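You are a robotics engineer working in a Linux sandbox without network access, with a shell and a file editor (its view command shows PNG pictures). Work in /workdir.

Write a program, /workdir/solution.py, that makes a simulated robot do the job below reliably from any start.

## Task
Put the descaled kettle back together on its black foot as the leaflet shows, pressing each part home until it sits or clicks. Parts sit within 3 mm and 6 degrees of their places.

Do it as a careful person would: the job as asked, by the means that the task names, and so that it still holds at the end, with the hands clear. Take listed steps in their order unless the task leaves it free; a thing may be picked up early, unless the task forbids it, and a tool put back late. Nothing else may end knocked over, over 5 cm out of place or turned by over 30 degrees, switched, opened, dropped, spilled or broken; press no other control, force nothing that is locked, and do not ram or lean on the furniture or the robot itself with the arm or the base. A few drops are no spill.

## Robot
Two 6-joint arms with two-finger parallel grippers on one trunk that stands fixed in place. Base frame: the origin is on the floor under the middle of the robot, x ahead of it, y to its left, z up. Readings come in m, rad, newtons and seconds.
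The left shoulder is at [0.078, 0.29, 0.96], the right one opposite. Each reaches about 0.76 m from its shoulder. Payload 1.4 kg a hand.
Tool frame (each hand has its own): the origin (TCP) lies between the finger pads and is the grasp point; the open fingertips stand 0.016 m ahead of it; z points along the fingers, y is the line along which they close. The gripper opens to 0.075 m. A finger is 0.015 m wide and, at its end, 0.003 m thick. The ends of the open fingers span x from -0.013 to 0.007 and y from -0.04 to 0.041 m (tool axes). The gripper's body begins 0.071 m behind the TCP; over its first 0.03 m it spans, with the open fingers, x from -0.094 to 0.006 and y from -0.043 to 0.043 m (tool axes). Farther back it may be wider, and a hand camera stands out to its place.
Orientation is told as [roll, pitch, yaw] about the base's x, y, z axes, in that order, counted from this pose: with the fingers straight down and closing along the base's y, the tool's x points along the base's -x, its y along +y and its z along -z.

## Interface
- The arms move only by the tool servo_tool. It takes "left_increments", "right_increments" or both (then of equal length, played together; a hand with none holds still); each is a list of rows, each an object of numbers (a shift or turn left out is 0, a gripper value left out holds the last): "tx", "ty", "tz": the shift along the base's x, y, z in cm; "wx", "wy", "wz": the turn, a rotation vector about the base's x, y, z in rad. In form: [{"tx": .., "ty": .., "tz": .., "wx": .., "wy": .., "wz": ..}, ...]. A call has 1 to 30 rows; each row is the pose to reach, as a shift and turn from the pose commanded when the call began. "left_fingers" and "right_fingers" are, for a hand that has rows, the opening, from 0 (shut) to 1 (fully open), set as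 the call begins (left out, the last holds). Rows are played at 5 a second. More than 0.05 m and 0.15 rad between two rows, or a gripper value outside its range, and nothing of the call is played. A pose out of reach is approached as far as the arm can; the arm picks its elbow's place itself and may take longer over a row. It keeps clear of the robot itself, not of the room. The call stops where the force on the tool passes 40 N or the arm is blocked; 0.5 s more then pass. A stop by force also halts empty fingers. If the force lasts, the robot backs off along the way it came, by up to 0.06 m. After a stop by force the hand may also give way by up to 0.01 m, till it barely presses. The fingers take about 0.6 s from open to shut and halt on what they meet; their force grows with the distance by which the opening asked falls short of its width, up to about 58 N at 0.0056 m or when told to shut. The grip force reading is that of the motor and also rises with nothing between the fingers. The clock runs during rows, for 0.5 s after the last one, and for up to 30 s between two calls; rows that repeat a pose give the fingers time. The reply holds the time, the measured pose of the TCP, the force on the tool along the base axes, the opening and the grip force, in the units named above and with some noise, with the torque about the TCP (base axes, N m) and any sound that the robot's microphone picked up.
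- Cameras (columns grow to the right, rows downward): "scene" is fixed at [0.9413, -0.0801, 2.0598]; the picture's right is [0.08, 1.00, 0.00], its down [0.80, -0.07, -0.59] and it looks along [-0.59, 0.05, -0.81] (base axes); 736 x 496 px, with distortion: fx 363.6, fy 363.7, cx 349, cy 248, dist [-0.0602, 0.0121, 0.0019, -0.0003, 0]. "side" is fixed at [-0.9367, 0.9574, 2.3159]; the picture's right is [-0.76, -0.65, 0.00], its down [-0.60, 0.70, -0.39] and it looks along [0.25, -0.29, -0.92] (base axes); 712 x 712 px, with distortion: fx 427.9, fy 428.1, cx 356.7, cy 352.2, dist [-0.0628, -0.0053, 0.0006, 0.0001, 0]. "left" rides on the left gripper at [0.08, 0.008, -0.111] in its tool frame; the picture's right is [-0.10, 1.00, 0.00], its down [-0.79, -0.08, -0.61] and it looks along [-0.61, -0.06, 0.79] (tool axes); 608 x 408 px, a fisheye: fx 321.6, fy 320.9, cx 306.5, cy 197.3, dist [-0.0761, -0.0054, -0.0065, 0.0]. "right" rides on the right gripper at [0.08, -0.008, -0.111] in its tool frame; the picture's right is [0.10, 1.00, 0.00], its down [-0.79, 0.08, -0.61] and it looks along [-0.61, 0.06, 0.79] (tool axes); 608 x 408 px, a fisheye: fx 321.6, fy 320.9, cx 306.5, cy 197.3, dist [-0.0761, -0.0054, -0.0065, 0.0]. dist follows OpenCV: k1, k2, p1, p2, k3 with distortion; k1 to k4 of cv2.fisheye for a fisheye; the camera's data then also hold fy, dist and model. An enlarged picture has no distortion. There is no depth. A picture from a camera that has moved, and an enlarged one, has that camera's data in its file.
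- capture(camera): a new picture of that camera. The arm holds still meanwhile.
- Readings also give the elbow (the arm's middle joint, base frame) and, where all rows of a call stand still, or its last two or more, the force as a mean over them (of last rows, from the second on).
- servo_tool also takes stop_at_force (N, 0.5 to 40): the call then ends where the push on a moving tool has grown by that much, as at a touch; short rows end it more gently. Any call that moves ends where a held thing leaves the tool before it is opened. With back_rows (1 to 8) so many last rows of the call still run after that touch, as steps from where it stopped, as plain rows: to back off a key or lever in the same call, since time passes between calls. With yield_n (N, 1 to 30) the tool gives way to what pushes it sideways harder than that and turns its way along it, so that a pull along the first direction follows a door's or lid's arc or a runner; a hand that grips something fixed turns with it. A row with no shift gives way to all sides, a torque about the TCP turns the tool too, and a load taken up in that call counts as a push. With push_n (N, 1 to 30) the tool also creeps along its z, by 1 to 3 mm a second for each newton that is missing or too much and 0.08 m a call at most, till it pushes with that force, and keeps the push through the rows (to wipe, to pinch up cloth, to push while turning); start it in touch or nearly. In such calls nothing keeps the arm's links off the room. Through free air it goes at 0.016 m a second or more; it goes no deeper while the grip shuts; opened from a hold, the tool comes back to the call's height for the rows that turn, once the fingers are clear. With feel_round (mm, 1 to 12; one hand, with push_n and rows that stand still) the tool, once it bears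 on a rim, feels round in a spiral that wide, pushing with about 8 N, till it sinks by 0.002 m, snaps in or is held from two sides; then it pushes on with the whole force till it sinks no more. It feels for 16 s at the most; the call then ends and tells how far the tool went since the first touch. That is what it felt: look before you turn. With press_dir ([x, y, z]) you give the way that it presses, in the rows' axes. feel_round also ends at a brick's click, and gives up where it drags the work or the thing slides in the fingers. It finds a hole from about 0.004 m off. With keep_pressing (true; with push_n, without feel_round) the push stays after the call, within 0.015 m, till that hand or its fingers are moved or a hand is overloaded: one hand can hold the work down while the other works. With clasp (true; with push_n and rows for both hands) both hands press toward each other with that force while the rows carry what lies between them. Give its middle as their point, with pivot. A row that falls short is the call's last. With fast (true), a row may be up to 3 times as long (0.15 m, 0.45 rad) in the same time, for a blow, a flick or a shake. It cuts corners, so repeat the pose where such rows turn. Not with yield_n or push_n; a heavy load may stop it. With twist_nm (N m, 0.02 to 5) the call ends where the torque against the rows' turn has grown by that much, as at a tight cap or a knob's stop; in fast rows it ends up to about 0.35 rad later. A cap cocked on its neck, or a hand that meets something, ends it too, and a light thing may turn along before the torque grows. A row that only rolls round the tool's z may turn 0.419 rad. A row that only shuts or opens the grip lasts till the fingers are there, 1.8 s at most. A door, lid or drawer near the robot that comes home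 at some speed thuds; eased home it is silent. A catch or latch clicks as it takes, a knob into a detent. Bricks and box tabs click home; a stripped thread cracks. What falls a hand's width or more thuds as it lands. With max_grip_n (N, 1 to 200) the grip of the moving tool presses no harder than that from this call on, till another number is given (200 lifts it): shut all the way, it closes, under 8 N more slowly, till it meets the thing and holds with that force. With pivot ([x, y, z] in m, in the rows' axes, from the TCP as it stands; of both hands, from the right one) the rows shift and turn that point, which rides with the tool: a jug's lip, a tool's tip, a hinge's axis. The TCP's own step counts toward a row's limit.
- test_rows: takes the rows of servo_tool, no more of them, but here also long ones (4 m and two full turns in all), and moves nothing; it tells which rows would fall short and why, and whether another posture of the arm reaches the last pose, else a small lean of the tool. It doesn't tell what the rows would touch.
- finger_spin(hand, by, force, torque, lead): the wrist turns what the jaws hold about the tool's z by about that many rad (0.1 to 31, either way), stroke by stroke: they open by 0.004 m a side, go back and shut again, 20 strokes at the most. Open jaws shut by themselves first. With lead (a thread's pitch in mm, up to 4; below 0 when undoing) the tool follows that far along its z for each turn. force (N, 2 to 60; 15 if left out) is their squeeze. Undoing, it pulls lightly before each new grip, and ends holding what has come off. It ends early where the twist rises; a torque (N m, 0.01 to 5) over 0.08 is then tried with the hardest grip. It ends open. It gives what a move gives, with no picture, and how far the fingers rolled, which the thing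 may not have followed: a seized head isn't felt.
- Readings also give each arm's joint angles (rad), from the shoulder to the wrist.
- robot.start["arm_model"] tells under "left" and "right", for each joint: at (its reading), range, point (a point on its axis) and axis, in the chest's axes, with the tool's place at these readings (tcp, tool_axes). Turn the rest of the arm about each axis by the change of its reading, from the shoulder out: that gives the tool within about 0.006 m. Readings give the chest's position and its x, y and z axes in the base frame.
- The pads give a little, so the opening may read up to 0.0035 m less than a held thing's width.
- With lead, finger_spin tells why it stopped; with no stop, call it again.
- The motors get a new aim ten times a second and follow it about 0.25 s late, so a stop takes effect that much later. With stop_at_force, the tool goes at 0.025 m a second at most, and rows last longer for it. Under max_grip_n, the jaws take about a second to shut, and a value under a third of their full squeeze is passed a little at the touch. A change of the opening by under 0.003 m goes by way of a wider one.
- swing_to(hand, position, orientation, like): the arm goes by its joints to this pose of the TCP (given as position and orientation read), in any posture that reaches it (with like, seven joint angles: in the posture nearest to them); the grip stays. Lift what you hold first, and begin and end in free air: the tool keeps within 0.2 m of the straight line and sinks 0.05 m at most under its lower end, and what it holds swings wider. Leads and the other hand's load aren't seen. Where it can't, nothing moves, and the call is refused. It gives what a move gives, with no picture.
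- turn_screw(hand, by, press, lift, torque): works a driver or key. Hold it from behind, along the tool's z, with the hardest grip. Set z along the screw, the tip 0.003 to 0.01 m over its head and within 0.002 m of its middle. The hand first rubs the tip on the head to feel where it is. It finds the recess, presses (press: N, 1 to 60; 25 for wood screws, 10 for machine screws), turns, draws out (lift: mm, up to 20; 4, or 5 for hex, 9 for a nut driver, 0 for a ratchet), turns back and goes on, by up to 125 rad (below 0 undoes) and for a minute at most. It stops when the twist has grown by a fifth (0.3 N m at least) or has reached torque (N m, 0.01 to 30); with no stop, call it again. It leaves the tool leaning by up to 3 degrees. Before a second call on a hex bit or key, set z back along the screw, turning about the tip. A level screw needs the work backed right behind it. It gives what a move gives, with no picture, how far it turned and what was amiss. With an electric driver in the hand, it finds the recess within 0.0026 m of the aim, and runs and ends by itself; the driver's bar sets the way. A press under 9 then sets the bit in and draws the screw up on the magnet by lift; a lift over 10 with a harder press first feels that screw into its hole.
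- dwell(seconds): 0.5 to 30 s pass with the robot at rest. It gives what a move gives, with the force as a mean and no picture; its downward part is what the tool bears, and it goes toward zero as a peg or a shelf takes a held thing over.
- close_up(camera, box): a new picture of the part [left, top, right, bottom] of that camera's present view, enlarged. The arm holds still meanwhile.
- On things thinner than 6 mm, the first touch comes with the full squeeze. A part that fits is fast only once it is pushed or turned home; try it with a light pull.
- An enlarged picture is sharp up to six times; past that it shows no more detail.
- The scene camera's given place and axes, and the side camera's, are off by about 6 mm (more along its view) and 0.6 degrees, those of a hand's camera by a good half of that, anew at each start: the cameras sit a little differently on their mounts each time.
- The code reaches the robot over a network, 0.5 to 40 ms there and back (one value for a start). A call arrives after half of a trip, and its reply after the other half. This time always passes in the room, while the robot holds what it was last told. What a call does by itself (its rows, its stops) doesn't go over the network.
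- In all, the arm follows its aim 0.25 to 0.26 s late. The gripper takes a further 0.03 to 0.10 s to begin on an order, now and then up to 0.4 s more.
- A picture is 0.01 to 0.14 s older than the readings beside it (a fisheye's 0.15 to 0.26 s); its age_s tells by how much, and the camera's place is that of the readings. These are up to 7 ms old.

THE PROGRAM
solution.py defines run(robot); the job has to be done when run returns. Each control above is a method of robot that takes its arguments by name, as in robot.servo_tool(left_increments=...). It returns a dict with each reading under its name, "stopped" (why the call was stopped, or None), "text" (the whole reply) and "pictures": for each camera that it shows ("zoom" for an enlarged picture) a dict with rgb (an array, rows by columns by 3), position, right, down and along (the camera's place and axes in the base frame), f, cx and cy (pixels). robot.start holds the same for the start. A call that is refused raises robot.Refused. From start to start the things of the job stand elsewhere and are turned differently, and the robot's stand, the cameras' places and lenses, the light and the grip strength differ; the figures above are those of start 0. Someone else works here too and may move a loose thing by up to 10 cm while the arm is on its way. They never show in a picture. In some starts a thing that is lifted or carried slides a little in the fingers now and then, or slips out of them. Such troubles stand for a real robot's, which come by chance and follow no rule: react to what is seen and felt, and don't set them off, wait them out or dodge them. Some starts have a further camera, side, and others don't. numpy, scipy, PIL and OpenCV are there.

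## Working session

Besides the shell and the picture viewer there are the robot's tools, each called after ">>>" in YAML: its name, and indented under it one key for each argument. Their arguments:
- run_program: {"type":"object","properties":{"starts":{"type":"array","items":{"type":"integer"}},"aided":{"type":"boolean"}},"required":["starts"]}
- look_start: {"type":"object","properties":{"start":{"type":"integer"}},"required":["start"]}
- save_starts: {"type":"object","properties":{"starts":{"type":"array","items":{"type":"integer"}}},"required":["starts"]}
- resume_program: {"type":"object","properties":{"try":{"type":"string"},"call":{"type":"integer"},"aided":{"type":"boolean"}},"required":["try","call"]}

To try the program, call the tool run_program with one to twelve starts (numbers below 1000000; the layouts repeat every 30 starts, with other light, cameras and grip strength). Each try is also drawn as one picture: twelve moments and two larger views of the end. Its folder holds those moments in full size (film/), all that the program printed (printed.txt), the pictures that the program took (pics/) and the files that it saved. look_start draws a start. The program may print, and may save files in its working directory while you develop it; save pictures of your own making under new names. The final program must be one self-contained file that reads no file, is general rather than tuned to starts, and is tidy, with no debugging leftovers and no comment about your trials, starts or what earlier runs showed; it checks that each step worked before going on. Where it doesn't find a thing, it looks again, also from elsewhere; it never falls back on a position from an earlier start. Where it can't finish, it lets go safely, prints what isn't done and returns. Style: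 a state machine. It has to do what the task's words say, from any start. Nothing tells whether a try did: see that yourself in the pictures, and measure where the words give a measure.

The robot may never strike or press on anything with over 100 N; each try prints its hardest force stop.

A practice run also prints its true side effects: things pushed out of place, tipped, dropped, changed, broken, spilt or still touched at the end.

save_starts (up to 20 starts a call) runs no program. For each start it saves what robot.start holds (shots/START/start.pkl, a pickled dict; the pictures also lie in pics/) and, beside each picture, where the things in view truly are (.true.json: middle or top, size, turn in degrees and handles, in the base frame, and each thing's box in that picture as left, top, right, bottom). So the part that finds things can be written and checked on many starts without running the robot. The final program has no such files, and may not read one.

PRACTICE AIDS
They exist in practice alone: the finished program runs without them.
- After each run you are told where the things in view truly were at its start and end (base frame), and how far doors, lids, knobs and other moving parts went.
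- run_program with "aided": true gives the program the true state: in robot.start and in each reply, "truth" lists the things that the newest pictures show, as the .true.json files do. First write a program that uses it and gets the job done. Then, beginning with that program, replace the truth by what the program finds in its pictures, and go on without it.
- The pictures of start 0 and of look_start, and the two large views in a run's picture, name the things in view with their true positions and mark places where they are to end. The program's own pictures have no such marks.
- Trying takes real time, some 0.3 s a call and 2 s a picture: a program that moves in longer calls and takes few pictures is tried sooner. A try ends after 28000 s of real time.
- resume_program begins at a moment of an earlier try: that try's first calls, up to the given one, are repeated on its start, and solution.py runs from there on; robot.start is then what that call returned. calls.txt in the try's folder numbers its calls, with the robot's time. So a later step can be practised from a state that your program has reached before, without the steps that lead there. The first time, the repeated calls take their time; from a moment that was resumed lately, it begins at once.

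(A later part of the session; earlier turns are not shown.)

```bash
cd /workdir && cat src/l_eyes.py src/e_fit.py
```

```text
# ------------------------------------------------------------- close looks

CUBE = np.vstack([np.eye(3), -np.eye(3)])
PINCH = np.array([0, 0, 7]) * MM


def around(body, margin):
    """Points that frame a body with a margin."""
    skin = body.shape.skin[body.shape.skin_rank < 80 / len(body.shape.skin)]
    return (carry(body.T, skin)[:, None] + CUBE * margin).reshape(-1, 3)


def slide_doubt(part, mm, degrees):
    """Covariance of a held part for a slide along the pads and a turn about the pinch."""
    back = inv(part.local)
    A = np.kron(np.eye(2), back[:3, :3])
    A[:3, 3:] = skew(carry(back, PINCH)) @ back[:3, :3]
    return A @ doubt(np.array([1, 0.3, 1]) * mm, np.array([0.5, 1, 0.5]) * degrees) @ A.T


class Look:
    """Pictures from one or both hands, enlarged about some points, and the poses that they put right."""

    NEAR = (3.5, 2.2, 1.4, 0.9, 0.6)
    WIDE = (11, 8, 5.5) + NEAR
    SEEN = 0.28
    CELL = 0.025

    def __init__(self, bench, arms, points=None):
        self.bench, self.tools = bench, [arm.tool for arm in arms]
        self.pictures = [arm.picture(points) for arm in arms]
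        self.bodies, self.before, self.results = [], {}, []
        for picture in self.pictures:
            picture.shade = SHADE

    def verdict(self, body):
        return verdict(self.pictures, body, self.bench.screens)

    def least_verdict(self, bodies):
        """The best verdict on any of some bodies, in the picture where that is worst; a picture that hides them has no say."""
        screens = self.bench.screens
        verdicts = [[verdict([picture], body, screens) for body in bodies if colour_score(picture, body, screens)[1] > 0.3]
                    for picture in self.pictures]
        return min([max(each) for each in verdicts if each], default=0.5)

    @staticmethod
    def _adopt(belief):
        for frame, state in belief.items():
            frame.local, frame.covariance = state

    def _attempt(self, guess, reaches):
        frames, middle = list(self.before), self.bodies[0].middle
        self._adopt(guess)
        priors = [blend(np.eye(4), self.before[frame][0], 0.75) if frame in self.tools else frame.local for frame in frames]
        matches, covariance = fit(self.pictures, self.bodies, self.bench.screens, frames, reaches, priors)
        unseen = min(abs((self.bodies[0].middle - middle) @ unit(middle - picture.eye)) for picture in self.pictures)
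        worth = (score(matches) + score(matches, self.bodies[0])) / 2 * np.interp(unseen, (0, 7 * MM), (1, 0.88))
        worth -= 0.04 * (reaches != self.NEAR)
        self.results.append((worth, {frame: (frame.local, covariance[6 * i:6 * i + 6, 6 * i:6 * i + 6]) for i, frame in enumerate(frames)}))
        self._adopt(self.before)

    def fit(self, bodies, free, guesses=()):
        """Fit some frames and the hands' own slop, as they stand and then by each guess at what has changed.

        A guess gives frames other poses and covariances; it has to do clearly better to be believed, the
        more so if it moves the first body along the line of sight. The frames keep what has been learnt of them.
        """
        self.bodies, self.results = bodies, []
        self.before = {frame: (frame.local, frame.covariance) for frame in free + self.tools}
        self._attempt({}, self.NEAR)
        self._attempt({}, self.WIDE)
        self.consider(guesses, self.WIDE[1:])

    def consider(self, guesses, reaches=WIDE[2:]):
        """Add further guesses to the last fit."""
        self._adopt(self.before)
        for guess in guesses:
            self._attempt(guess, reaches)
        self._adopt(max(self.results, key=lambda result: result[0])[1])

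    def _displacement(self, picture, bodies):
        """The shift across a picture's view after which some bodies' outlines suit it best."""
        middle = bodies[0].middle
        edges = picture.edges(middle, 2 * MM)
        slid, _ = edges.slide(*outline_of(picture, bodies, self.bench.screens, 2 * edges.stride), self.CELL * picture.scale(middle))
        return picture.eye + picture.rays(picture.pixels(middle) + slid) * norm(middle - picture.eye) - middle

    def realignments(self, bodies, riders):
        """Guesses at where the hands are: by how each sees some bodies, or by how the second sees what rides with the first."""
        choices = [[-self._displacement(picture, bodies) for picture in self.pictures]]
        for picture, shift in zip(self.pictures[1:], choices[0][1:]):
            across, along = shift + self._displacement(picture, riders), unit(bodies[0].middle - picture.eye)
            choices += [[across + along * depth * MM, shift] for depth in (0, -9, 9)]
        return [{tool: (inv(tool.parent.T) @ shifted(tool.T, shift), 2 * Arm.SLOP) for tool, shift in zip(self.tools, shifts)}
                for shifts in choices]

    def scout(self, frame, bodies, poses, axes):
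        """Of some poses of a frame, each shifted a little along two axes, those where its bodies best suit each picture."""
        pitch = np.clip(bodies[0].shape.radius / 14, MM, 2.1 * MM)
        steps = np.arange(-round(self.CELL / 2 / pitch), round(self.CELL / 2 / pitch) + 1) * pitch
        shifts = np.array(list(itertools.product(steps, steps))) @ axes
        screens = [screen for screen in self.bench.screens if frame not in screen.line()]
        for picture in self.pictures:
            finds = []
            for T in poses:
                there = Frame(T)
                moved = [Frame(inv(frame.T) @ body.T, there, shape=body.shape) for body in bodies]
                if picture.faces(moved[0]):
                    edges = picture.edges(moved[0].middle, 1.5 * pitch)
                    worths = edges.agreement(*outline_of(picture, moved, moved, 4 * edges.stride), shifts)
                    there.local = shifted(T, shifts[worths.argmax()])
                    colour, seen = colour_score(picture, moved[0], screens)
                    finds.append((worths.max() * (0.3 + 0.7 * colour) * min(1.0, 2 * seen), there.local))
            for _, T in sorted(finds, key=lambda find: -find[0])[:4 // len(self.pictures)]:
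                yield frame.local @ inv(frame.T) @ T

    def shoves(self, frame, bodies, reach):
        """Guesses at where a thing that stands on the table may have been pushed to, and how it may have been turned."""
        bench, steps, level = self.bench, np.arange(-reach, reach + MM, self.CELL), np.array([EX, EY])
        others = [body for body in bench.lying if frame not in body.line()]
        shifts = np.array([shift for shift in itertools.product(steps, steps, [0]) if norm(shift) < reach + self.CELL / 2])
        shifts[:, 2] = bench.ground(frame.middle + shifts) - bench.ground(frame.middle)
        places = [T for T in self.scout(frame, bodies, [shifted(frame.T, shift) for shift in shifts], level)
                  if all(norm(carry(T, frame.shape.middle) - body.middle) > body.kind.girth for body in others)]
        turns = [turned(T, EZ * turn, T[:3, 3] if T[2, 2] > 0.9 else carry(T, frame.shape.middle))
                 for T in places[:3] for turn in steps / self.CELL * 9 * DEG]
        for T in self.scout(frame, bodies, turns, level):
            yield {frame: (T, into(T, doubt((4, 4, 1), (0.5, 0.5, 8))))}

    def tumbles(self, part):
        """Guesses at how a part on the table may have turned or tipped over where it is."""
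        place = *part.middle[:2], self.bench.ground(part.middle)
        poses = [upright(*place, yaw) @ rest for rest in part.kind.rests for yaw in part.kind.yaws(rest, 12)]
        return [{part: (T, into(T, doubt((4, 4, 1.5), (4, 4, 8))))} for T in self.scout(part, [part], poses, np.array([EX, EY]))]

    def slips(self, part):
        """Guesses at how a part may have slid in the fingers: along the pads, about the pinch, or along its own rim."""
        turns = [turned(part.local, EY * turn * DEG, PINCH) for turn in (0, -7, 7, -15, 15, -24, 24, -35, 35)]
        spins = [part.local @ upright(yaw=turn * DEG) for turn in (-5, 5, -10, 10, -16, 16) if part.kind.turns == 1]
        for local in self.scout(part, [part], part.parent.T @ np.array(turns + spins), part.parent.T[:3, ::2].T):
            yield {part: (local, slide_doubt(part, 3, 6))}


def vantages(bench, worker, tools, part, T):
    """Postures in which the other hand sees a part at a pose from another side than the working hand, best first.

    The working hand will be at the first of some tool poses then, and needs room for the others.
    """
    helper, there = bench.other(worker), Frame(T, shape=part.shape)
    screens = [Frame(tools[0] @ piece.local, shape=piece.shape) for piece in worker.hand] + [there]
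    screens += [body for body in bench.lying if body is not part] + [bench.stand]
    focus = (there.middle + T[:3, 3]) / 2
    sight = unit(focus - (tools[0] @ worker.camera.local)[:3, 3])
    views, likings = [], []
    for distance, roll, dip, aside in itertools.product((0.22, 0.27, 0.32, 0.38), (0, -45, 45, -90, 90), (66, 76), (0, -18, 18, -34, 34)):
        turn = rot(EX * roll * DEG) @ rot(EZ * aside * DEG) @ rot(-EY * dip * DEG) @ FINGERS_DOWN
        views.append(pose(turn, -EX * distance) @ pose(None, -helper.camera.local[:3, 3]))
        likings.append((1 - abs(roll) / 570 - abs(aside) / 200 - (dip - 66) / 100) / math.sqrt(distance))
    choices = []
    for azimuth, (elevation, liking) in itertools.product(np.arange(0, 360, 20) * DEG, ((12, 0.7), (27, 1), (42, 1), (57, 0.9))):
        aim = rot(EZ * azimuth) @ rot(EY * elevation * DEG)
        joints, margins = helper.solve(pose(aim, focus) @ np.array(views))
        if margins.max() > 0.1:
            seen = np.prod([0.1 + share_seen(body, focus - 0.27 * aim @ EX, screens) for body in (there, part.host)])
            worths = liking * norm(np.cross(aim @ EX, sight)) * seen * np.array(likings)
            choices += zip(worths[margins > 0.1], joints[margins > 0.1])
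    room = Room(bench, helper, bench.known, worker.solve(np.array(tools))[0])
    postures = np.array([q for _, q in sorted(choices, key=lambda choice: -choice[0])])
    for first in range(0, len(postures), 100):
        batch = postures[first:first + 100]
        yield from batch[room.clearance(batch, ROUGH_HAND, 0.03) > 0.02]


# ------------------------------------------------------------ pose fitting

def doubt(mm, degrees):
    """Covariance of a pose from its standard deviations (one number or one for each axis)."""
    return np.diag(np.r_[np.ones(3) * mm * MM, np.ones(3) * degrees * DEG] ** 2)


def into(T, covariance):
    """A pose covariance given in a parent's axes, in the axes of the pose T."""
    R = np.kron(np.eye(2), T[:3, :3])
    return R.T @ covariance @ R


def offset(A, B):
    """Shift and turn from A to B as one vector, in the axes of A."""
    D = inv(A) @ B
    return np.r_[D[:3, 3], cv2.Rodrigues(D[:3, :3])[0].ravel()]


def nudged(T, step):
    return T @ pose(rot(step[3:]), step[:3])


class Frame:
    """An uncertain pose, fixed to a parent frame or to the base."""

    def __init__(self, local, parent=None, covariance=None, shape=None):
        self.local, self.parent, self.covariance, self.shape = local, parent, covariance, shape

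    @property
    def T(self):
        return self.local if self.parent is None else self.parent.T @ self.local

    @property
    def middle(self):
        return carry(self.T, self.shape.middle)

    def line(self):
        return [self] + (self.parent.line() if self.parent else [])

    def hang(self, parent, T=None):
        T = self.T if T is None else T
        self.parent, self.local = parent, T if parent is None else inv(parent.T) @ T


class Picture:
    def __init__(self, data, frame, white):
        self.lens, self.frame, self.white = Lens(data), frame, np.asarray(white, np.float32)
        self.levels = [np.ascontiguousarray(data["rgb"], np.uint8)]
        for _ in range(4):
            self.levels.append(cv2.pyrDown(self.levels[-1]))
        self.axis, *corners = self.lens.rays(self.lens.size * np.array([(0.5, 0.5), (0, 0), (0, 1), (1, 0), (1, 1)]))
        self.spread = math.acos(min(corners @ self.axis))
        self.blinds, self.shade, self.edge_maps = [], 0.0, {}

    @property
    def eye(self):
        return self.frame.T[:3, 3]

    def pixels(self, points):
        return self.lens.pixels(carry(inv(self.frame.T), points))

    def rays(self, pixels):
        return self.lens.rays(pixels) @ self.frame.T[:3, :3].T

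    def holds(self, pixels, border=3):
        inside = ((pixels > border) & (pixels < self.lens.size - 1 - border)).all(-1)
        if self.lens.model == "fisheye":
            inside &= np.linalg.norm(pixels - self.lens.centre, axis=-1) < 0.49 * self.lens.size[0]
        return inside

    def scale(self, point):
        """Pixels to the metre at a point."""
        return self.lens.focal[0] / norm(point - self.eye)

    def edges(self, point, detail):
        """The edge map whose cells are about as large as some detail at a point."""
        level = int(np.clip(math.log2(detail * self.scale(point)), 0, 4))
        if level not in self.edge_maps:
            self.edge_maps[level] = EdgeMap(self, level)
        return self.edge_maps[level]

    def faces(self, body):
        """Whether any of a body may lie in the picture."""
        middle = carry(inv(self.frame.T), body.middle)
        return (norm(middle) < body.shape.radius
                or math.acos(unit(middle) @ self.axis) < self.spread + math.asin(body.shape.radius / norm(middle)))

    def sample(self, pixels, level=0):
        image = self.levels[level]
        grid = np.clip(pixels.reshape(len(pixels), -1, 2) / 2 ** level, 0, np.array(image.shape[1::-1]) - 1).astype(np.float32)
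        left, top, width, height = cv2.boundingRect(grid.reshape(-1, 2))
        values = cv2.remap(image[top:top + height + 1, left:left + width + 1].astype(np.float32), grid - np.float32([left, top]),
                           None, cv2.INTER_LINEAR, borderMode=cv2.BORDER_REPLICATE)
        return values.reshape(pixels.shape[:-1] + (3,))

    def open_to(self, points, screens):
        """Which points lie in the picture with none of the screening bodies in front of them."""
        free = self.holds(self.pixels(points))
        for body in self.blinds + screens:
            if not free.any():
                break
            back = inv(body.T)
            eye, own = carry(back, self.eye), carry(back, points[free])
            towards = body.shape.middle - eye
            if norm(towards) ** 2 - np.maximum(unit(own - eye) @ towards, 0).max() ** 2 < body.shape.radius ** 2:
                free[free] = ~body.shape.hides(eye, own, slack=0.8 * MM)
        return free


class Match:
    """The picture's edges that lie near a body's visible edges."""

    CHOICES = 3

    def __init__(self, picture, body, screens, reach, spacing=5):
        self.picture, self.body = picture, body
        shape, T = body.shape, body.T
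        self.scale = picture.scale(body.middle)
        self.reach = max(3.0, reach * self.scale)
        level = int(np.clip(math.ceil(math.log2(self.reach / 9)), 0, 4))
        stride = 2 ** level
        spacing = max(spacing * math.sqrt(stride) / self.scale, shape.radius / 40)
        index, points, outward, outline = shape.edges_from(carry(inv(T), picture.eye), spacing)
        points, outward = carry(T, points), outward @ T[:3, :3].T
        keep = picture.open_to(points, [s for s in screens if s is not body])
        border = keep & (outline | (shape.kind[index] == Shape.MARK))
        if border.any():
            pixels = picture.pixels(points)
            crowded = math.hypot(max(1.2 * self.reach, 4), spacing * self.scale / 2)
            keep &= border | (cKDTree(pixels[border]).query(pixels)[0] > crowded)
        self.index, points, outward, self.outline = index[keep], points[keep], outward[keep], outline[keep]
        self.count = len(self.index)
        if not self.count:
            return
        self.origin = picture.pixels(points)
        along = (picture.pixels(points + shape.tangent[self.index] @ T[:3, :3].T * 1e-5) - self.origin) / 1e-5
        self.share = np.minimum(np.linalg.norm(along, axis=1) * np.maximum(shape.length[self.index], spacing), 12)
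        along = unit(along)
        self.normal = along[:, ::-1] * [1, -1]
        self.normal *= np.sign(((picture.pixels(points + outward * 1e-5) - self.origin) * self.normal).sum(1, keepdims=True))
        half = math.ceil(self.reach / stride) + 3
        steps = np.arange(-half, half + 1) * stride
        grid = (self.origin[:, None, None] + steps[:, None, None] * self.normal[:, None, None]
                + np.array([-1.5, 0, 1.5])[:, None] * stride * along[:, None, None])
        sheen = np.interp(outward[:, 2], (0.75, 0.85), (0, 0.65)) * self.outline * GLOSSY[shape.paint[self.index]]
        self._choose(picture.sample(grid, level).mean(2), steps, stride, sheen[:, None])

    def _choose(self, profile, steps, stride, sheen):
        """Pick the likeliest edges across each point; a glossy top that is seen at a low angle may show any colour."""
        shape = self.body.shape
        change = profile[:, 2:] - profile[:, :-2]
        change = np.sqrt((change ** 2).mean(2) + 2 * change.var(2))
        before, peak, after = change[:, 1:-3], change[:, 2:-2], change[:, 3:-1]
        floor = 2.0 + 0.06 * profile[:, 3:-3].mean(2)
        quality = np.where((peak >= before) & (peak > after), peak ** 2 / (peak ** 2 + floor ** 2), 0)
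        plain, like = (likeness(profile / self.picture.white, shape.paint[self.index, None], shade) for shade in (0, self.picture.shade))
        inner, outer = np.maximum(like[:, :-6], like[:, 1:-5]), np.maximum(like[:, 6:], like[:, 5:-1])
        border = (self.outline | (shape.kind[self.index] == Shape.MARK))[:, None]
        quality *= np.where(border, np.maximum((0.1 + 0.9 * inner) * (1 - 0.4 * plain[:, 6:]), sheen), 0.1 + 0.5 * np.minimum(inner, outer))
        brighter = (profile[:, 5:-1] - profile[:, 1:-5]).sum(2) > 0
        quality *= np.where((shape.paint[self.index, None] == PAINT_NAMES.index("hole")) & ~brighter, 0.2, 1)
        strength = quality * np.sqrt(peak / (peak + 6 * floor))
        best = np.argsort(-strength, axis=1)[:, :self.CHOICES]
        exact = steps[3:-3] + stride * 0.5 * (before - after) / np.minimum(before - 2 * peak + after, -1e-6)
        self.found, self.quality, self.strength = (np.take_along_axis(a, best, 1) for a in (exact, quality, strength))

    @property
    def grain(self):
        """How closely, in pixels, model and picture can be expected to agree."""
        return math.hypot(0.5, 0.15 * MM * self.scale)

    def misses(self):
        T = self.body.T
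        points = carry(T, self.body.shape.contour(carry(inv(T), self.picture.eye), self.index)[0])
        probes = points[:, None] + np.vstack([np.zeros(3), np.eye(3) * 1e-6])
        across = ((self.picture.pixels(probes) - self.origin[:, None]) * self.normal[:, None]).sum(2)
        return points, (across[:, 1:] - across[:, :1]) / 1e-6, across[:, :1] - self.found

    def pulls(self, slack):
        """Points, gradients, residuals and weights, with the choices weighed at a share of the reach."""
        points, gradient, misses = self.misses()
        width = max(1.3 * self.grain, slack * self.reach)
        belief = self.strength * np.exp(-0.5 * np.minimum((misses / width) ** 2, 60))
        total = belief.sum(1)
        weight = total / (total + 0.25) * self.share / 25 / max(self.grain, 0.3 * width) ** 2
        return points, gradient, (belief * misses).sum(1) / (total + 1e-30), weight

    def support(self):
        """Length of the visible edges, in pixels, and how much of it the picture bears out."""
        if not self.count:
            return 0.0, 0.0
        agree = (self.quality * np.exp(-0.5 * np.minimum((self.misses()[2] / (1.6 * self.grain)) ** 2, 60))).max(1)
        border = self.outline | (self.body.shape.kind[self.index] == Shape.MARK)
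        weight = self.share * np.where(border, 1, 0.4)
        return float(weight.sum()), float(weight @ np.minimum(agree / np.where(border, 0.7, 0.45), 1))


def levers(frame, points, gradient):
    """How the residuals change with a small shift and turn of a frame that carries the points."""
    T = frame.T
    return np.hstack([gradient @ T[:3, :3], np.cross(points - T[:3, 3], gradient) @ T[:3, :3]])


def fit(pictures, bodies, screens, free, reaches, priors=None, spacing=5, covariance=None, means=0.0):
    """Move the free frames until the bodies' edges agree with the pictures.

    The reaches (mm) tell, round by round, how far from each edge to look. Returns the last
    round's matches and the covariance of the free frames.
    """
    priors = priors or [frame.local for frame in free]
    slots = {id(frame): np.arange(6 * i, 6 * i + 6) for i, frame in enumerate(free)}
    certainty = np.linalg.inv(linalg.block_diag(*[frame.covariance for frame in free]) if covariance is None else covariance)
    matches, information = [], certainty
    for reach in reaches:
        matches = [Match(picture, body, screens, reach * MM, spacing) for picture in pictures for body in bodies
                   if picture.faces(body)]
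        matches = [match for match in matches if match.count]
        for slack in (0.6, 0.4, 0.25, 0.15):
            information = certainty.copy()
            pull = certainty @ (np.concatenate([offset(prior, frame.local) for prior, frame in zip(priors, free)]) - means)
            for match in matches:
                points, gradient, residual, weight = match.pulls(slack)
                seen, seeing = match.body.line(), match.picture.frame.line()
                movers = [(1 if frame in seen else -1, frame) for frame in free if (frame in seen) != (frame in seeing)]
                if movers:
                    J = np.hstack([sign * levers(frame, points, gradient) for sign, frame in movers])
                    rows = np.concatenate([slots[id(frame)] for _, frame in movers])
                    information[np.ix_(rows, rows)] += (J.T * weight) @ J
                    pull[rows] += J.T @ (weight * residual)
            step = -np.linalg.solve(information, pull)
            for frame in free:
                frame.local = nudged(frame.local, step[slots[id(frame)]])
    return matches, np.linalg.inv(information)


def score(matches, body=None):
    """The share of a body's visible edges that the pictures bear out."""
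    sums = np.sum([(1e-9, 0)] + [m.support() for m in matches if body is None or m.body is body], axis=0)
    return sums[1] / sums[0]


class EdgeMap:
    """How strongly a picture shows edges of each direction, for sliding outlines across it."""

    BINS, FULL, STRIP = 8, 127, 128

    def __init__(self, picture, level):
        self.picture, self.stride = picture, 2 ** level
        image = np.pad(picture.levels[level], ((4, 4), (0, 0), (0, 0)), "edge")
        self.maps = np.concatenate([self._strip(image[top:top + self.STRIP + 8])[:, 4:-4] for top in range(0, len(image) - 8, self.STRIP)], 1)
        self.maps[:, [0, -1]] = self.maps[:, :, [0, -1]] = 0

    def _strip(self, image):
        grey = image.mean(2, np.float32, keepdims=True)
        image = grey + 1.7 * (image - grey)
        dx, dy = (cv2.Sobel(image, cv2.CV_32F, *order) / 4 for order in ((1, 0), (0, 1)))
        xx, yy, xy = (dx * dx).mean(2), (dy * dy).mean(2), (dx * dy).mean(2)
        strength = self.FULL * (xx + yy) / (xx + yy + (3 + 0.1 * grey[..., 0]) ** 2)
        angle = np.arctan2(2 * xy, xx - yy)
        return np.stack([cv2.GaussianBlur(strength * (np.maximum(np.cos(angle - 2 * math.pi * b / self.BINS), 0) ** 2 - 0.15), (0, 0), 0.7)
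                         for b in range(self.BINS)]).round().astype(np.int8)

    def _directions(self, points, tangents, weights):
        pixels = self.picture.pixels(points)
        along = self.picture.pixels(points + tangents * 1e-5) - pixels
        weights = weights * np.linalg.norm(along, axis=1)
        bins = np.round(np.arctan2(along[:, 0], -along[:, 1]) / math.pi * self.BINS).astype(int) % self.BINS
        return pixels, bins, (weights / (weights.sum() + 1e-15) / self.FULL).astype(np.float32)

    def agreement(self, points, tangents, weights, shifts):
        """How well edge points agree after each of some shifts in space."""
        _, bins, weights = self._directions(points, tangents, weights)
        cells = np.round(self.picture.pixels(points + shifts[:, None]) / self.stride)
        columns, rows = np.moveaxis(np.clip(cells, 0, np.array(self.maps.shape[:0:-1]) - 1).astype(int), -1, 0)
        return self.maps[bins, rows, columns] @ weights

    def slide(self, points, tangents, weights, reach):
        """The shift in pixels, within the reach, at which edge points agree best, and how well."""
        pixels, bins, weights = self._directions(points, tangents, weights)
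        steps = np.arange(-math.ceil(reach / self.stride), math.ceil(reach / self.stride) + 1)
        _, height, width = self.maps.shape
        columns, rows = (np.clip(np.round(pixels[:, k, None] / self.stride).astype(int) + steps, 0, size - 1)
                         for k, size in enumerate((width, height)))
        cells = ((bins[:, None] * height + rows) * width)[:, :, None] + columns[:, None]
        total = np.tensordot(weights, self.maps.ravel().take(cells), 1)
        row, column = np.unravel_index(total.argmax(), total.shape)
        return np.array([steps[column], steps[row]]) * self.stride, float(total[row, column])


def outline_of(picture, bodies, screens, spacing):
    """Visible edge points of some bodies, about so many pixels apart, with tangents and weights."""
    rows = []
    for body in bodies:
        T, shape = body.T, body.shape
        index, points, _, outline = shape.edges_from(carry(inv(T), picture.eye), spacing / picture.scale(body.middle))
        points = carry(T, points)
        weights = np.where(outline | (shape.kind[index] == Shape.MARK), 1, 0.3)
        row = np.column_stack([points, shape.tangent[index] @ T[:3, :3].T, weights])
        rows.append(row if screens is None else row[picture.open_to(points, [s for s in screens if s is not body])])
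    rows = np.vstack(rows)
    return rows[:, :3], rows[:, 3:6], rows[:, 6]
```

```bash
cd /workdir && cat src/g_arm.py && cat dev.py && cat /tmp/t7.py /tmp/t5.py
```

```text
# -------------------------------------------------------------------- arms

def finger_balls():
    """Spheres (x, y, z, radius) that fill one finger; the ones farther back are padded."""
    balls, z = [], 14.5
    while z > -66:
        back, inner, outer = (np.interp(-z, -FINGER[:, 0], FINGER[:, k]) for k in (1, 2, 3))
        radius = (outer - inner) / 2
        back = min(back, -7) if z > -48 else -90
        for x in np.linspace(back + radius, FINGER_FRONT - radius, round((FINGER_FRONT - back) / radius / 1.8)):
            balls.append((x, outer - radius, z, radius + max(0, -z - 10) * 0.06))
        z -= 1.5 * radius
    return np.array(balls) * MM


FINGER_BALLS = finger_balls()
PALM_BALLS = np.array([(x, y, -77, 19) for x in (-77, -55, -33, -11) for y in (-32, -11, 11, 32)]
                      + [(-44, 0, z, 38) for z in (-105, -135, -165, -200)]
                      + [(80, 0, -114, 25), (55, 0, -105, 14), (35, 0, -100, 14), (10, 0, -95, 16)]) * MM


def hand_balls(width):
    finger = FINGER_BALLS + (0, width / 2, 0, 0)
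    return np.vstack([finger, finger * (1, -1, 1, 1), PALM_BALLS])


def eased(length, pace):
    """Shares of a way for each row, at no more than a pace: a soft start and a softer end."""
    count = math.ceil(1.75 * length / pace) + 3
    left = 1 - np.arange(1, count + 1) / count
    return 1 - left ** 3 * (4 - 3 * left)


class Lag:
    """How far each joint stays behind its aim: a steady part, and friction against its last move."""

    FRICTION = np.array([4, 14, 6, 3, 5, 6]) * 1e-3
    BOUNDS = np.column_stack([np.full(6, -0.03), 0.3 * FRICTION]), np.column_stack([np.full(6, 0.03), 3.5 * FRICTION])

    def __init__(self):
        self.values = np.column_stack([np.zeros(6), self.FRICTION])
        self.covariance = np.zeros((6, 2, 2))
        self.forget(4)

    def forget(self, amount):
        self.covariance += amount * np.array([np.diag([0.003, 0.07 * friction]) ** 2 for friction in self.FRICTION])

    def expect(self, way):
        return self.values[:, 0] + way * self.values[:, 1]

    def learn(self, way, lag, noise):
        for joint in np.flatnonzero(way):
            row, P = np.array([1, way[joint]]), self.covariance[joint]
            surprise = lag[joint] - row @ self.values[joint]
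            P[0, 0] += max(0, abs(surprise) - 3.5 * noise[joint]) ** 2
            gain = P @ row / (row @ P @ row + noise[joint] ** 2)
            self.values[joint] += gain * surprise
            P -= np.outer(gain, row @ P)
        self.values = np.clip(self.values, *self.BOUNDS)


class Arm:
    """One arm: where it truly is, and how to move it despite friction and play.

    Joint angles are the true ones unless they are called read.
    """

    # How far off the arm's base (shift, turn) and its joints' zeros may be.
    DOUBTS = np.r_[np.array([8, 5, 5]) * MM, np.array([0.2, 0.9, 0.1, 0.4, 0.5, 0.6, 2.2, 1.6, 2.2]) * DEG]
    FLEX = np.array([0, 0.045, 0.07, 0.16, 0, 0]) * DEG
    PLAY = 0.16 * DEG
    SLOP = doubt(2, 0.35)
    STIFFNESS = np.array([65, 65, 65, 22, 9, 9.0])
    # Sets of joints with which a small correction can be made, and how unsteady each joint is (m).
    TEAMS = np.array(list(itertools.product((False, True), repeat=6)))[1:]
    UNSTEADY = np.array([0.4, 0.7, 0.6, 0.35, 0.3, 0.15]) * MM

    def __init__(self, robot, name):
        self.robot, self.name, self.heard = robot, name, Counter()
        self.side = 1 if name == "left" else -1
        start = robot.start
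        self.chain = Chain(start["arm_model"][name], np.array(start["chest position"]))
        self.errors = np.zeros(len(self.DOUBTS))
        self.aim = self._read_pose(start)
        self.lens, self.white = Lens(start["pictures"][name]), np.full(3, 140)
        self.flange = Frame(np.eye(4))
        self.tool = Frame(np.eye(4), self.flange, self.SLOP)
        self.camera = Frame(inv(self.aim) @ given_pose(start["pictures"][name]), self.tool, doubt(3.5, 0.25))
        self.fingers = [Frame(np.eye(4), self.tool, shape=finger_shape(side)) for side in (1, -1)]
        self.hand = self.fingers + [Frame(np.eye(4), self.tool, shape=palm_shape())]
        self.read_joints = self.chain.solve(self.aim)[0]
        self.trail, self.lag = np.zeros(6), Lag()
        self.held, self.adrift = None, False
        self.note(start)

    def _call(self, control, **arguments):
        reply = getattr(self.robot, control)(**arguments)
        for sounds in re.findall("heard: (.*)", reply["text"]):
            self.heard.update(re.findall("[a-z]+", sounds))
        return reply

    def _read_pose(self, reply):
        turn = Rotation.from_euler("xyz", reply[self.name + "_orientation"]).as_matrix()
        return pose(turn @ FINGERS_DOWN, reply[self.name + "_position"])

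    def base(self, errors):
        return shifted(turned(np.eye(4), errors[3:6], self.chain.points[0]), errors[:3])

    def give(self, q, trail):
        """How far flex and play take each joint beyond its reading."""
        torques = self.chain.sag_torques(q)
        load = np.tanh(torques / 0.1)
        return self.FLEX * torques + self.PLAY * (load + (1 - np.abs(load)) * trail)

    def pose_with(self, joints, errors):
        """The tool's pose for joint angles that lack only the errors of their zeros."""
        return self.base(errors) @ self.chain.forward(joints + errors[6:])[0]

    def pose_at(self, q):
        return self.pose_with(q - self.errors[6:], self.errors)

    def solve(self, T):
        q, margin = self.chain.solve(inv(self.base(self.errors)) @ T, self.errors[6:])
        return q + self.errors[6:], margin

    def within_limits(self, q):
        return np.clip(q, *(self.chain.limits + self.errors[6:, None] + (0.03, -0.03)).T)

    def displaced(self, q, shift):
        """Joint angles with the tool shifted, and turned no more than its reach demands."""
        T = shifted(self.pose_at(q), shift)
        across = np.cross(unit((T[:3, 3] - self.chain.points[0]) * (1, 1, 0)), EZ)
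        pitches = np.array([0, 5, -5, 10, -10, 15, 20, -20, 25, 30, 40, 50, 60, 75]) * DEG
        choices, margins = self.solve(np.array([turned(T, across * pitch) for pitch in pitches]))
        return self.within_limits(choices[np.minimum(margins, 0.06).argmax()]) if norm(shift) else q

    def distance(self, start, end):
        """How long a move by the joints is at its fastest stretch, with turns counted as lengths."""
        poses = self.pose_at(np.linspace(start, end, 9))
        turns = rotvec(poses[1:, :3, :3] @ np.swapaxes(poses[:-1, :3, :3], 1, 2))
        return 8 * np.linalg.norm([np.diff(poses[:, :3, 3], axis=0), 0.33 * turns], axis=2).max()

    def note(self, reply):
        """Take in the readings of a reply; the tool's pose is read more finely than the joints are."""
        joints = self.chain.solve(self._read_pose(reply))[0]
        step = joints - self.read_joints
        self.trail = np.clip(self.trail - step / self.PLAY, -1, 1)
        self.reply, self.read_joints = reply, joints
        self.q = joints + self.errors[6:] + self.give(joints, self.trail)
        self.flange.local = self.pose_at(self.q)
        kept = math.exp(-norm(step) / 2)
        self.tool.local = blend(np.eye(4), self.tool.local, kept)
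        self.tool.covariance = 0.92 * kept ** 2 * (self.tool.covariance - self.SLOP) + self.SLOP
        self.width = reply[self.name + "_gripper_width"]
        self.force = np.array(reply[self.name + "_contact_force"])
        for finger, side in zip(self.fingers, (1, -1)):
            finger.local = upright(y=side * self.width / 2)

    def balls(self, q, extra):
        """Centres and radii of spheres about the arm's links and of extra ones that ride with the tool."""
        T, points, axes = self.chain.forward(q)
        base = self.base(self.errors)
        shares = np.array([(0, 2, 1, 0, 0, 0), (0, 1, 2, 0, 0, 0), (0, 0, 3, 0, 0, 0), (0, 0, 2.25, 0.75, 0, 0),
                           (0, 0, 1.5, 1.5, 0, 0), (0, 0, 0.75, 2.25, 0, 0), (0, 0, 0, 3, 0, 0), (0, 0, 0, 0, 0, 3)]) / 3
        wrist_motor = points[..., 4:5, :] + 0.03 * self.side * axes[..., 4:5, :]
        centres = np.concatenate([carry_each(base @ T, extra[:, :3]), carry(base, shares @ points), carry(base, wrist_motor)], -2)
        return centres, np.r_[extra[:, 3], 0.06, 0.06, 0.06, 0.07, 0.065, 0.06, 0.055, 0.065, 0.05]

    def _play(self, aims, width=None, **options):
        """Send commanded poses as rows."""
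        if width is not None:
            options[self.name + "_fingers"] = float(np.clip(width / WIDEST, 0, 1))
        while aims:
            shift, turn = gap(self.aim, aims[0])
            count = math.ceil(max(norm(shift) / 0.045, norm(turn) / 0.14))
            aims = [blend(self.aim, aims[0], k / count) for k in range(1, count)] + aims
            steps = [gap(self.aim, aim) for aim in aims[:30]]
            rows = [dict(zip(("tx", "ty", "tz", "wx", "wy", "wz"), np.r_[shift * 100, turn].round(5).tolist())) for shift, turn in steps]
            reply = self._call("servo_tool", **{self.name + "_increments": rows}, **options)
            bumped = "leant on" in reply["text"] and "leant on" not in self.reply["text"]
            self.note(reply)
            self.aim, aims = aims[len(rows) - 1], aims[len(rows):]
            if reply["stopped"] or "out of reach" in reply["text"]:
                self.aim, self.adrift = self._read_pose(reply), True
            if reply["stopped"]:
                raise Setback(f"the {self.name} arm was stopped: {reply['stopped']}")
            if "meet the other arm" in reply["text"]:
                raise Crowded(f"the {self.name} arm is hindered by the other")
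            if bumped:
                raise Awkward(f"the {self.name} arm has touched something")

    def lead(self, q, force, point):
        """How far beyond their places the joints must aim to bring a force to bear at a point of the tool."""
        T, points, axes = self.chain.forward(q)
        return np.cross(axes, carry(T, point) - points) @ force / self.STIFFNESS

    def follow(self, path, width=None, leads=None):
        """Go through joint angles, aiming ahead by their lag. Further leads mean that the hand is in touch."""
        aims, way, trail, first = [], np.zeros(6), self.trail, self.read_joints
        for before, q, lead in zip([self.q, *path], path, np.broadcast_to(0.0 if leads is None else leads, np.shape(path))):
            way = np.clip(way + (q - before) / 8e-4, -1, 1)
            trail = np.where(np.abs(way) > 0.6, -np.sign(way), trail)
            read = q - self.errors[6:] - self.give(q - self.errors[6:], trail) + self.lag.expect(way)
            if self.held:
                lead = lead + self.lead(q, EZ * self.held.kind.weight, carry(self.held.local, self.held.kind.centre))
            aims.append(self.chain.forward(read + lead)[0])
        self._play(aims + aims[-1:], width)
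        moved = self.read_joints - first
        self.lag.forget(0.02 + min(norm(moved), 1))
        if leads is None and not self.adrift:
            noise = np.hypot(0.002, 0.9 * MM * np.linalg.norm(np.linalg.pinv(self.chain.jacobian(self.q, np.zeros(3)))[:, :3], axis=1))
            self.lag.learn(np.where(np.abs(way) > 0.9, way, np.sign(moved) * (np.abs(moved) > 2 * noise)), read - self.read_joints, noise)
        else:
            self.tool.covariance = self.SLOP

    def line_to(self, T, pace):
        """Joint angles that take the tool along a straight line."""
        start, end = self.flange.T, T @ inv(self.tool.local)
        shift, turn = gap(start, end)
        path, margins = self.solve(np.array([blend(start, end, share) for share in eased(max(norm(shift), 0.2 * norm(turn)), pace)]))
        if margins[-1] < -0.15:
            raise Setback(f"the {self.name} arm cannot reach that far")
        return self.within_limits(path)

    def glide(self, T, pace=0.01, width=None):
        self.follow(self.line_to(T, pace), width)

    def bear(self, T, force, point, pace=3 * MM):
        """Go to a pose in touch with something, pushing with a force at a point of the tool as the way ends."""
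        path = self.line_to(T, pace)
        self.follow(path, leads=np.outer(np.linspace(0, 1, len(path)), self.lead(path[-1], force, point)))

    def relax(self):
        """Stop pushing, and stay."""
        self.follow(np.array([self.q] * 2), leads=0.0)

    def sway(self, T, point):
        """Lean lightly on something and push to all sides in turn, so that a peg caught in the mouth of its hole slips in."""
        path = self.line_to(T, 3 * MM)
        pushes = spokes(np.arange(20) * math.pi / 4) * np.interp(range(20), (0, 3, 16, 19), (0.7, 2, 2, 0))[:, None]
        leads = [self.lead(path[-1], push - 1.8 * EZ, point) for push in np.vstack([np.zeros((len(path), 3)), pushes])]
        self.follow(np.vstack([path, path[[-1] * len(pushes)]]), leads=np.array(leads))

    def touch_down(self, T):
        """Sink toward a pose in short steps, until the hand stays behind."""
        height = self.tool.T[2, 3] - T[2, 3]
        for rest in np.linspace(height, 0, 2 + int(height / 0.006))[1:]:
            self.follow(self.line_to(shifted(T, EZ * rest), 0.01)[-1:], leads=0.0)
            if self.tool.T[2, 3] - T[2, 3] > rest + 4 * MM:
                break

    def withdraw(self, shift):
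        """Move out of touch."""
        self.follow(self.line_to(shifted(self.tool.T, shift), 6 * MM), leads=0.0)

    def settle(self, T, slack, point=(0, 0, 0)):
        """Correct, with as few joints as will do, until a point of the tool is within a slack of where a
        pose would have it: sideways and in height (mm), and in tilt and heading (degrees)."""
        slack = np.take(slack, [0, 0, 1, 2, 2, 3]) * np.repeat([MM, DEG], 3)
        for attempt in range(8):
            miss = np.r_[carry(T, point) - carry(self.tool.T, point), gap(self.tool.T, T)[1]] / slack
            if max(norm(miss[:2]), *np.abs(miss[2:])) < 1 + 0.06 * attempt:
                break
            if norm((miss * slack)[:3]) > 5 * MM or norm((miss * slack)[3:]) > 3 * DEG:
                self.glide(T, 6 * MM)
                continue
            J = self.chain.jacobian(self.q, point) / slack[:, None]
            steps = [np.linalg.lstsq(np.vstack([J * team, 60 * np.eye(6)]), np.r_[miss, np.zeros(6)])[0] for team in self.TEAMS]
            costs = [norm(miss - J @ step) ** 2 + norm(self.UNSTEADY[team] / 1.5 / slack[0]) ** 2 for step, team in zip(steps, self.TEAMS)]
            self.follow(self.q + np.outer(eased(MM, 1), steps[np.argmin(costs)]))

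    def sweep(self, corners, width=None):
        """Move by the joints through some postures, easing in and out of each."""
        pace = 0.036 if self.held else 0.044
        self.follow(np.vstack([start + np.outer(eased(self.distance(start, end), pace), end - start)
                               for start, end in zip([self.q, *corners], corners)]), width)
        if self.adrift:
            self.anchor()

    def anchor(self):
        """Make sure of the commanded pose, from which rows count, after a row has fallen short."""
        reading = {key: self.reply[f"{self.name}_{key}"] for key in ("position", "orientation")}
        aim = self._read_pose(self.reply)
        try:
            self.note(self._call("swing_to", hand=self.name, like=self.reply[self.name + "_joint angles"], **reading))
        except self.robot.Refused:
            return
        self.aim, self.adrift = aim, False

    def set_fingers(self, width, **options):
        self._play([self.aim] * 2, width, **options)

    def picture(self, points=None):
        """A new picture from the hand: the whole view, or enlarged about some points."""
        if points is None:
            return Picture(self._call("capture", camera=self.name)["pictures"][self.name], self.camera, self.white)
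        pixels = np.clip(self.lens.pixels(carry(inv(self.camera.T), points)), 0, self.lens.size - 1)
        half = np.clip(np.ptp(pixels, axis=0).max() / 2, 50, self.lens.size[1] / 2 - 2)
        middle = np.clip((pixels.min(0) + pixels.max(0)) / 2, half, self.lens.size - 1 - half)
        box = [int(value) for value in (*(middle - half), *(middle + half))]
        return Picture(self._call("close_up", camera=self.name, box=box)["pictures"]["zoom"], self.camera, self.white)

    def posture(self, x, y, z, yaw=0, pitch=0, lean=0):
        """Joint angles for a tool pose told for the left arm, mirrored for the right (angles in degrees)."""
        place = np.array([x, self.side * y, z])
        out = unit((place - self.chain.points[0]) * (1, 1, 0))
        turn = rot(np.cross(out, EZ) * pitch * DEG) @ rot(out * self.side * lean * DEG) @ rot(EZ * self.side * yaw * DEG)
        return self.within_limits(self.solve(pose(turn @ FINGERS_DOWN, place))[0])

    @property
    def parked(self):
        return self.posture(0.2, 0.36, 1.08, 23, 40)
import os
os.environ.setdefault('OPENBLAS_NUM_THREADS','1');os.environ.setdefault('OMP_NUM_THREADS','1')
import sys,pickle,time,glob,json
for f in sorted(glob.glob('/workdir/src/[a-w]_*.py')): exec(compile(open(f).read(),f,'exec'))
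sys.path.insert(0,'/workdir')
from tools import tile,gam,truth,plot
np.set_printoptions(precision=2,suppress=True,linewidth=200)
NAMES={'kettle foot':'foot','control block':'block','heating plate':'plate','seal ring':'seal','limescale filter':'filter','steam pipe':'pipe','water gauge':'gauge','thermostat':'thermostat','steel jug':'jug','kettle handle':'handle','switch block':'switch','pilot lens':'lens','rocker cap':'cap','dished lid':'lid','lid knob':'knob'}
def draw(pic,bodies,screens=(),g=0.6,crop=True,size=480,flip=True):
    im=gam(pic.levels[0][:,:,::-1],g);bodies=[b for b in bodies if pic.faces(b)]
    P_,_,w=outline_of(pic,bodies,list(screens),3) if bodies else (np.zeros((0,3)),0,[]);u=pic.pixels(P_)
    lo,hi=(np.maximum(u.min(0)-20,0).astype(int),np.minimum(u.max(0)+20,pic.lens.size).astype(int)) if crop and len(u) else (np.zeros(2,int),pic.lens.size)
    im=im[lo[1]:hi[1],lo[0]:hi[0]];k=size/max(im.shape[:2]);im=cv2.resize(im,None,fx=k,fy=k,interpolation=cv2.INTER_CUBIC)
    for (x,y),ww in zip((u-lo+.5)*k-.5,w):
        x,y=int(round(x)),int(round(y))
        if 0<=y<im.shape[0] and 0<=x<im.shape[1]: im[y,x]=(0,255,0) if ww==1 else (255,255,0)
    return np.ascontiguousarray(im[::-1,::-1]) if flip else im
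def bench_of(s):
    class R: start=pickle.load(open(f'/workdir/shots/{s}/start.pkl','rb'))
    b=Bench(R);S=pickle.load(open(f'/workdir/runs/009_start{s}/state.pkl','rb'))
    for B,T in zip(b.boards,S['boards']): B.local=T
    for p in b.parts: p.local=S['parts'][p.name];p.known=True
    for a,e,m in zip(b.arms,S['errors'],S['mounts']): a.errors=e;a.camera.local=m;a.q=a.parked;a.flange.local=a.pose_at(a.q)
    return b
def mv(m):
    if not m: return 'NONE'
    t=lambda s:s and '%.0f/%.0f'%(math.acos(np.clip(-s.tool[2,2],-1,1))/DEG,(s.opening-m.grasp.width)*500)
    return '%s%.1f[%s %s]'%(m.arm.name[0],m.cost,t(m.source),t(m.target))
def dimfit(V,makers,groups,reaches=(2,1.5,1,.7,.5),fixed=(),sig=1.5,spacing=4):
    """V: dict of dims; makers: {key: fn()->Shape}; groups: list of dict(items=[(picture,body,screens)], free=[frames], priors); body.key names its maker."""
    names=[k for k in V if k not in fixed];x0=np.array([V[k] for k in names],float);K=len(names)
    for g in groups: g.setdefault('priors',[f.local for f in g['free']])
    def assign(S):
        for g in groups:
            for _,b,scr in g['items']:
                for x in [b]+list(scr):
                    if getattr(x,'key',None) in S: x.shape=S[x.key]
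    for reach in reaches:
        S={};DC={}
        for key,mk in makers.items():
            s0=S[key]=mk();ds=[]
            for k in names:
                for e in (1e-4,-1e-4):
                    V[k]+=e;s=mk();V[k]-=e
                    if len(s.core)==len(s0.core) and np.abs(s.core-s0.core).max()<1e-5: ds.append(((s.core-s0.core)/e,(s.rounding-s0.rounding)/e));break
                else: ds.append((0*s0.core,0*s0.rounding))
            DC[key]=np.array([d[0] for d in ds]),np.array([d[1] for d in ds])
        assign(S)
        for g in groups: g['m']=[m for m in (Match(p,b,sc,reach*MM,spacing) for p,b,sc in g['items'] if p.faces(b)) if m.count]
        for slack in (.6,.45,.3,.2,.15):
            H0=np.eye(K)/sig**2;g0=(np.array([V[k] for k in names])-x0)/sig**2;back=[]
            for g in groups:
                F=g['free'];n=K+6*len(F);H=np.zeros((n,n));r=np.zeros(n)
                H[K:,K:]=np.linalg.inv(linalg.block_diag(*[f.covariance for f in F]));r[K:]=H[K:,K:]@np.concatenate([offset(p,f.local) for p,f in zip(g['priors'],F)])
                for m in g['m']:
                    pts,gr,res,w=m.pulls(slack);J=np.zeros((m.count,n));b=m.body;T=b.T
                    if getattr(b,'key',None) in DC:
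                        out=b.shape.contour(carry(inv(T),m.picture.eye),m.index)[1];dc,dr=DC[b.key]
                        J[:,:K]=((dc[:,m.index]+dr[:,m.index,None]*out)*(gr@T[:3,:3])).sum(2).T
                    for j,f in enumerate(F):
                        sg=(f in b.line())-(f in m.picture.frame.line())
                        if sg: J[:,K+6*j:K+6*j+6]=sg*levers(f,pts,gr)
                    H+=(J.T*w)@J;r+=J.T@(w*res)
                Hi=np.linalg.inv(H[K:,K:]);H0+=H[:K,:K]-H[:K,K:]@Hi@H[K:,:K];g0+=r[:K]-H[:K,K:]@Hi@r[K:];back.append((Hi,H[K:,:K],r[K:]))
            st=-np.linalg.solve(H0,g0)
            for k,d in zip(names,st): V[k]+=float(d)
            for key,s in S.items(): s.core=s.core+np.tensordot(st,DC[key][0],1);s.rounding=s.rounding+st@DC[key][1]
            for g,(Hi,B,r) in zip(groups,back):
                d=-Hi@(r+B@st)
                for j,f in enumerate(g['free']): f.local=nudged(f.local,d[6*j:6*j+6])
    sd=np.sqrt(np.diag(np.linalg.inv(H0)))
    print(', '.join('%s=%.2f%s'%(k,V[k],'?' if s>.4 else '') for k,s in zip(names,sd)),'|',' '.join('%.0f'%(100*score([m for m in g['m'] if getattr(m.body,'key',None) in S])) for g in groups))
    assign({k:mk() for k,mk in makers.items()})
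_src=open('/workdir/src/y_dev.py').read();exec(_src[_src.index('def frames_of'):_src.index('def save')])
_K={};_mk=make_kinds
def make_kinds():
    if not _K: _K.update(_mk())
    return _K
def rundir(run): return '/workdir/runs/'+run
def bench_at(run,call=None,st=None):
    class R: start=pickle.load(open(rundir(run)+'/start.pkl','rb'))
    b=Bench(R);restore(b,st or pickle.load(open(rundir(run)+f'/state_{call}.pkl','rb'))[0]);b.P={p.name:p for p in b.parts};b.robot=None
    for a in b.arms: a.robot=None
    return b
def load_look(run,n,when='after'):
    D=pickle.load(open(rundir(run)+'/look_%04d.pkl'%n,'rb'));b=bench_at(run,st=D[when]);pics=[]
    for name,j,l in D['pics']:
        a=[a for a in b.arms if a.name==name][0];d=dict(rgb=cv2.imdecode(j,1),f=l['focal'][0],fy=l['focal'][1],cx=l['centre'][0],cy=l['centre'][1],model=l['model'],dist=l['dist'])
        pics.append(Picture(d,a.camera,a.white))
    b.truth=D['truth']
    return b,pics,[b.P.get(k,b.rack) for k in D['bodies']]
def show(run,ns,cols=4,size=450,when='after',crop=False,bare=False):
    ims=[]
    for n in ns:
        b,pics,bodies=load_look(run,n,when)
        for p in pics:
            im=draw(p,[] if bare else bodies,b.screens,size=size,crop=crop);cv2.putText(im,str(n),(4,16),0,.5,(0,0,255),2);ims.append(im)
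    cv2.imwrite('/tmp/a.png',tile(ims,min(cols,len(ims)),(size,size)))
def replay(run,n):
    b,pics,bodies=load_look(run,n,'before');arms=[]
    for p in pics:
        a=[a for a in b.arms if a.camera is p.frame][0];a.picture=lambda pts=None,p=p:p;arms.append(a)
    return b,arms,pics,bodies
def f1(v): return '['+' '.join('%.1f'%x for x in v)+']'
def why(room,q,riders,far=.05):
    centres, radii = room.arm.balls(q, riders)
    large = np.flatnonzero((radii > 0.012) | (np.arange(len(radii)) % 6 == 0))
    apart = np.linalg.norm(centres[..., large, None, :] - room.centres, axis=-1) - room.radii - radii[large, None]
    apart[..., large >= len(riders), room.movers:] = far
    i,j=np.unravel_index(apart.argmin(),apart.shape)
    slab = np.linalg.norm(np.maximum(centres[..., ::2] - np.multiply(STAND, MM), 0), axis=-1) - radii - 0.01
    return 'gap %.1f apart %.1f (own %d/%d other %d/%d) slab %.1f'%(room.gaps(centres,radii,far)/MM,apart.min()/MM,large[i],len(riders),j,room.movers,slab.min()/MM)
def overview_at(run,call):
    from PIL import Image
    more=pickle.load(open(rundir(run)+f'/state_{call}.pkl','rb'))[1];tiles=[]
    for f in sorted(glob.glob(rundir(run)+'/pics/0[01]*_zoom.json')):
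        d=json.load(open(f));d['rgb']=np.array(Image.open(f[:-4]+'png').convert('RGB'));tiles.append(d)
    pic=Picture(stitch(tiles),Frame(more['scene']),np.ones(3));pic.white=table_colour([pic]);return pic
exec(open('/workdir/dev.py').read())
for run,n,name in (('032_start65',332,'jug'),('032_start65',711,'jug'),('029_start43',377,'jug'),('028_start33',392,'jug'),('032_start65',295,'seal ring')):
    ns=[int(f[-8:-4]) for f in sorted(glob.glob(rundir(run)+'/look_*.pkl'))];n=min(ns,key=lambda k:abs(k-n))
    b,arms,pics,bodies=replay(run,n);w=Watch(b,arms[0],bodies[0]);w.arms=arms;h=heading(b.foot.T)/DEG;t=time.time();w.see(1.5)
    print(run,n,bodies[0].name,h,heading(b.foot.T)/DEG,b.truth['kettle foot']['yaw'],time.time()-t)
exec(open('/workdir/dev.py').read())
for run in sorted(os.listdir('/workdir/runs')):
    if run[:3] not in sys.argv[1:] and run not in sys.argv[1:]: continue
    b=None;out=[];last=None
    for f in sorted(glob.glob(rundir(run)+'/look_*.pkl')):
        D=pickle.load(open(f,'rb'))
        if 'foot' not in D['bodies'] or 'kettle foot' not in D['truth']: continue
        if b is None: b=bench_at(run,st=D['after'])
        else: restore(b,D['after'])
        if not b.foot.seated or D['bodies'][-1]!='foot': continue
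        if b.P['jug'].seated: break
        e=round(heading(b.foot.T)/DEG-D['truth']['kettle foot']['yaw']);k=D['bodies'][0].split()[-1][:1]
        if k!=last: out.append(' '+k+':')
        last=k;out.append('%d'%e)
    print(run[1:3]+run[9:],''.join(out)[:170])
```

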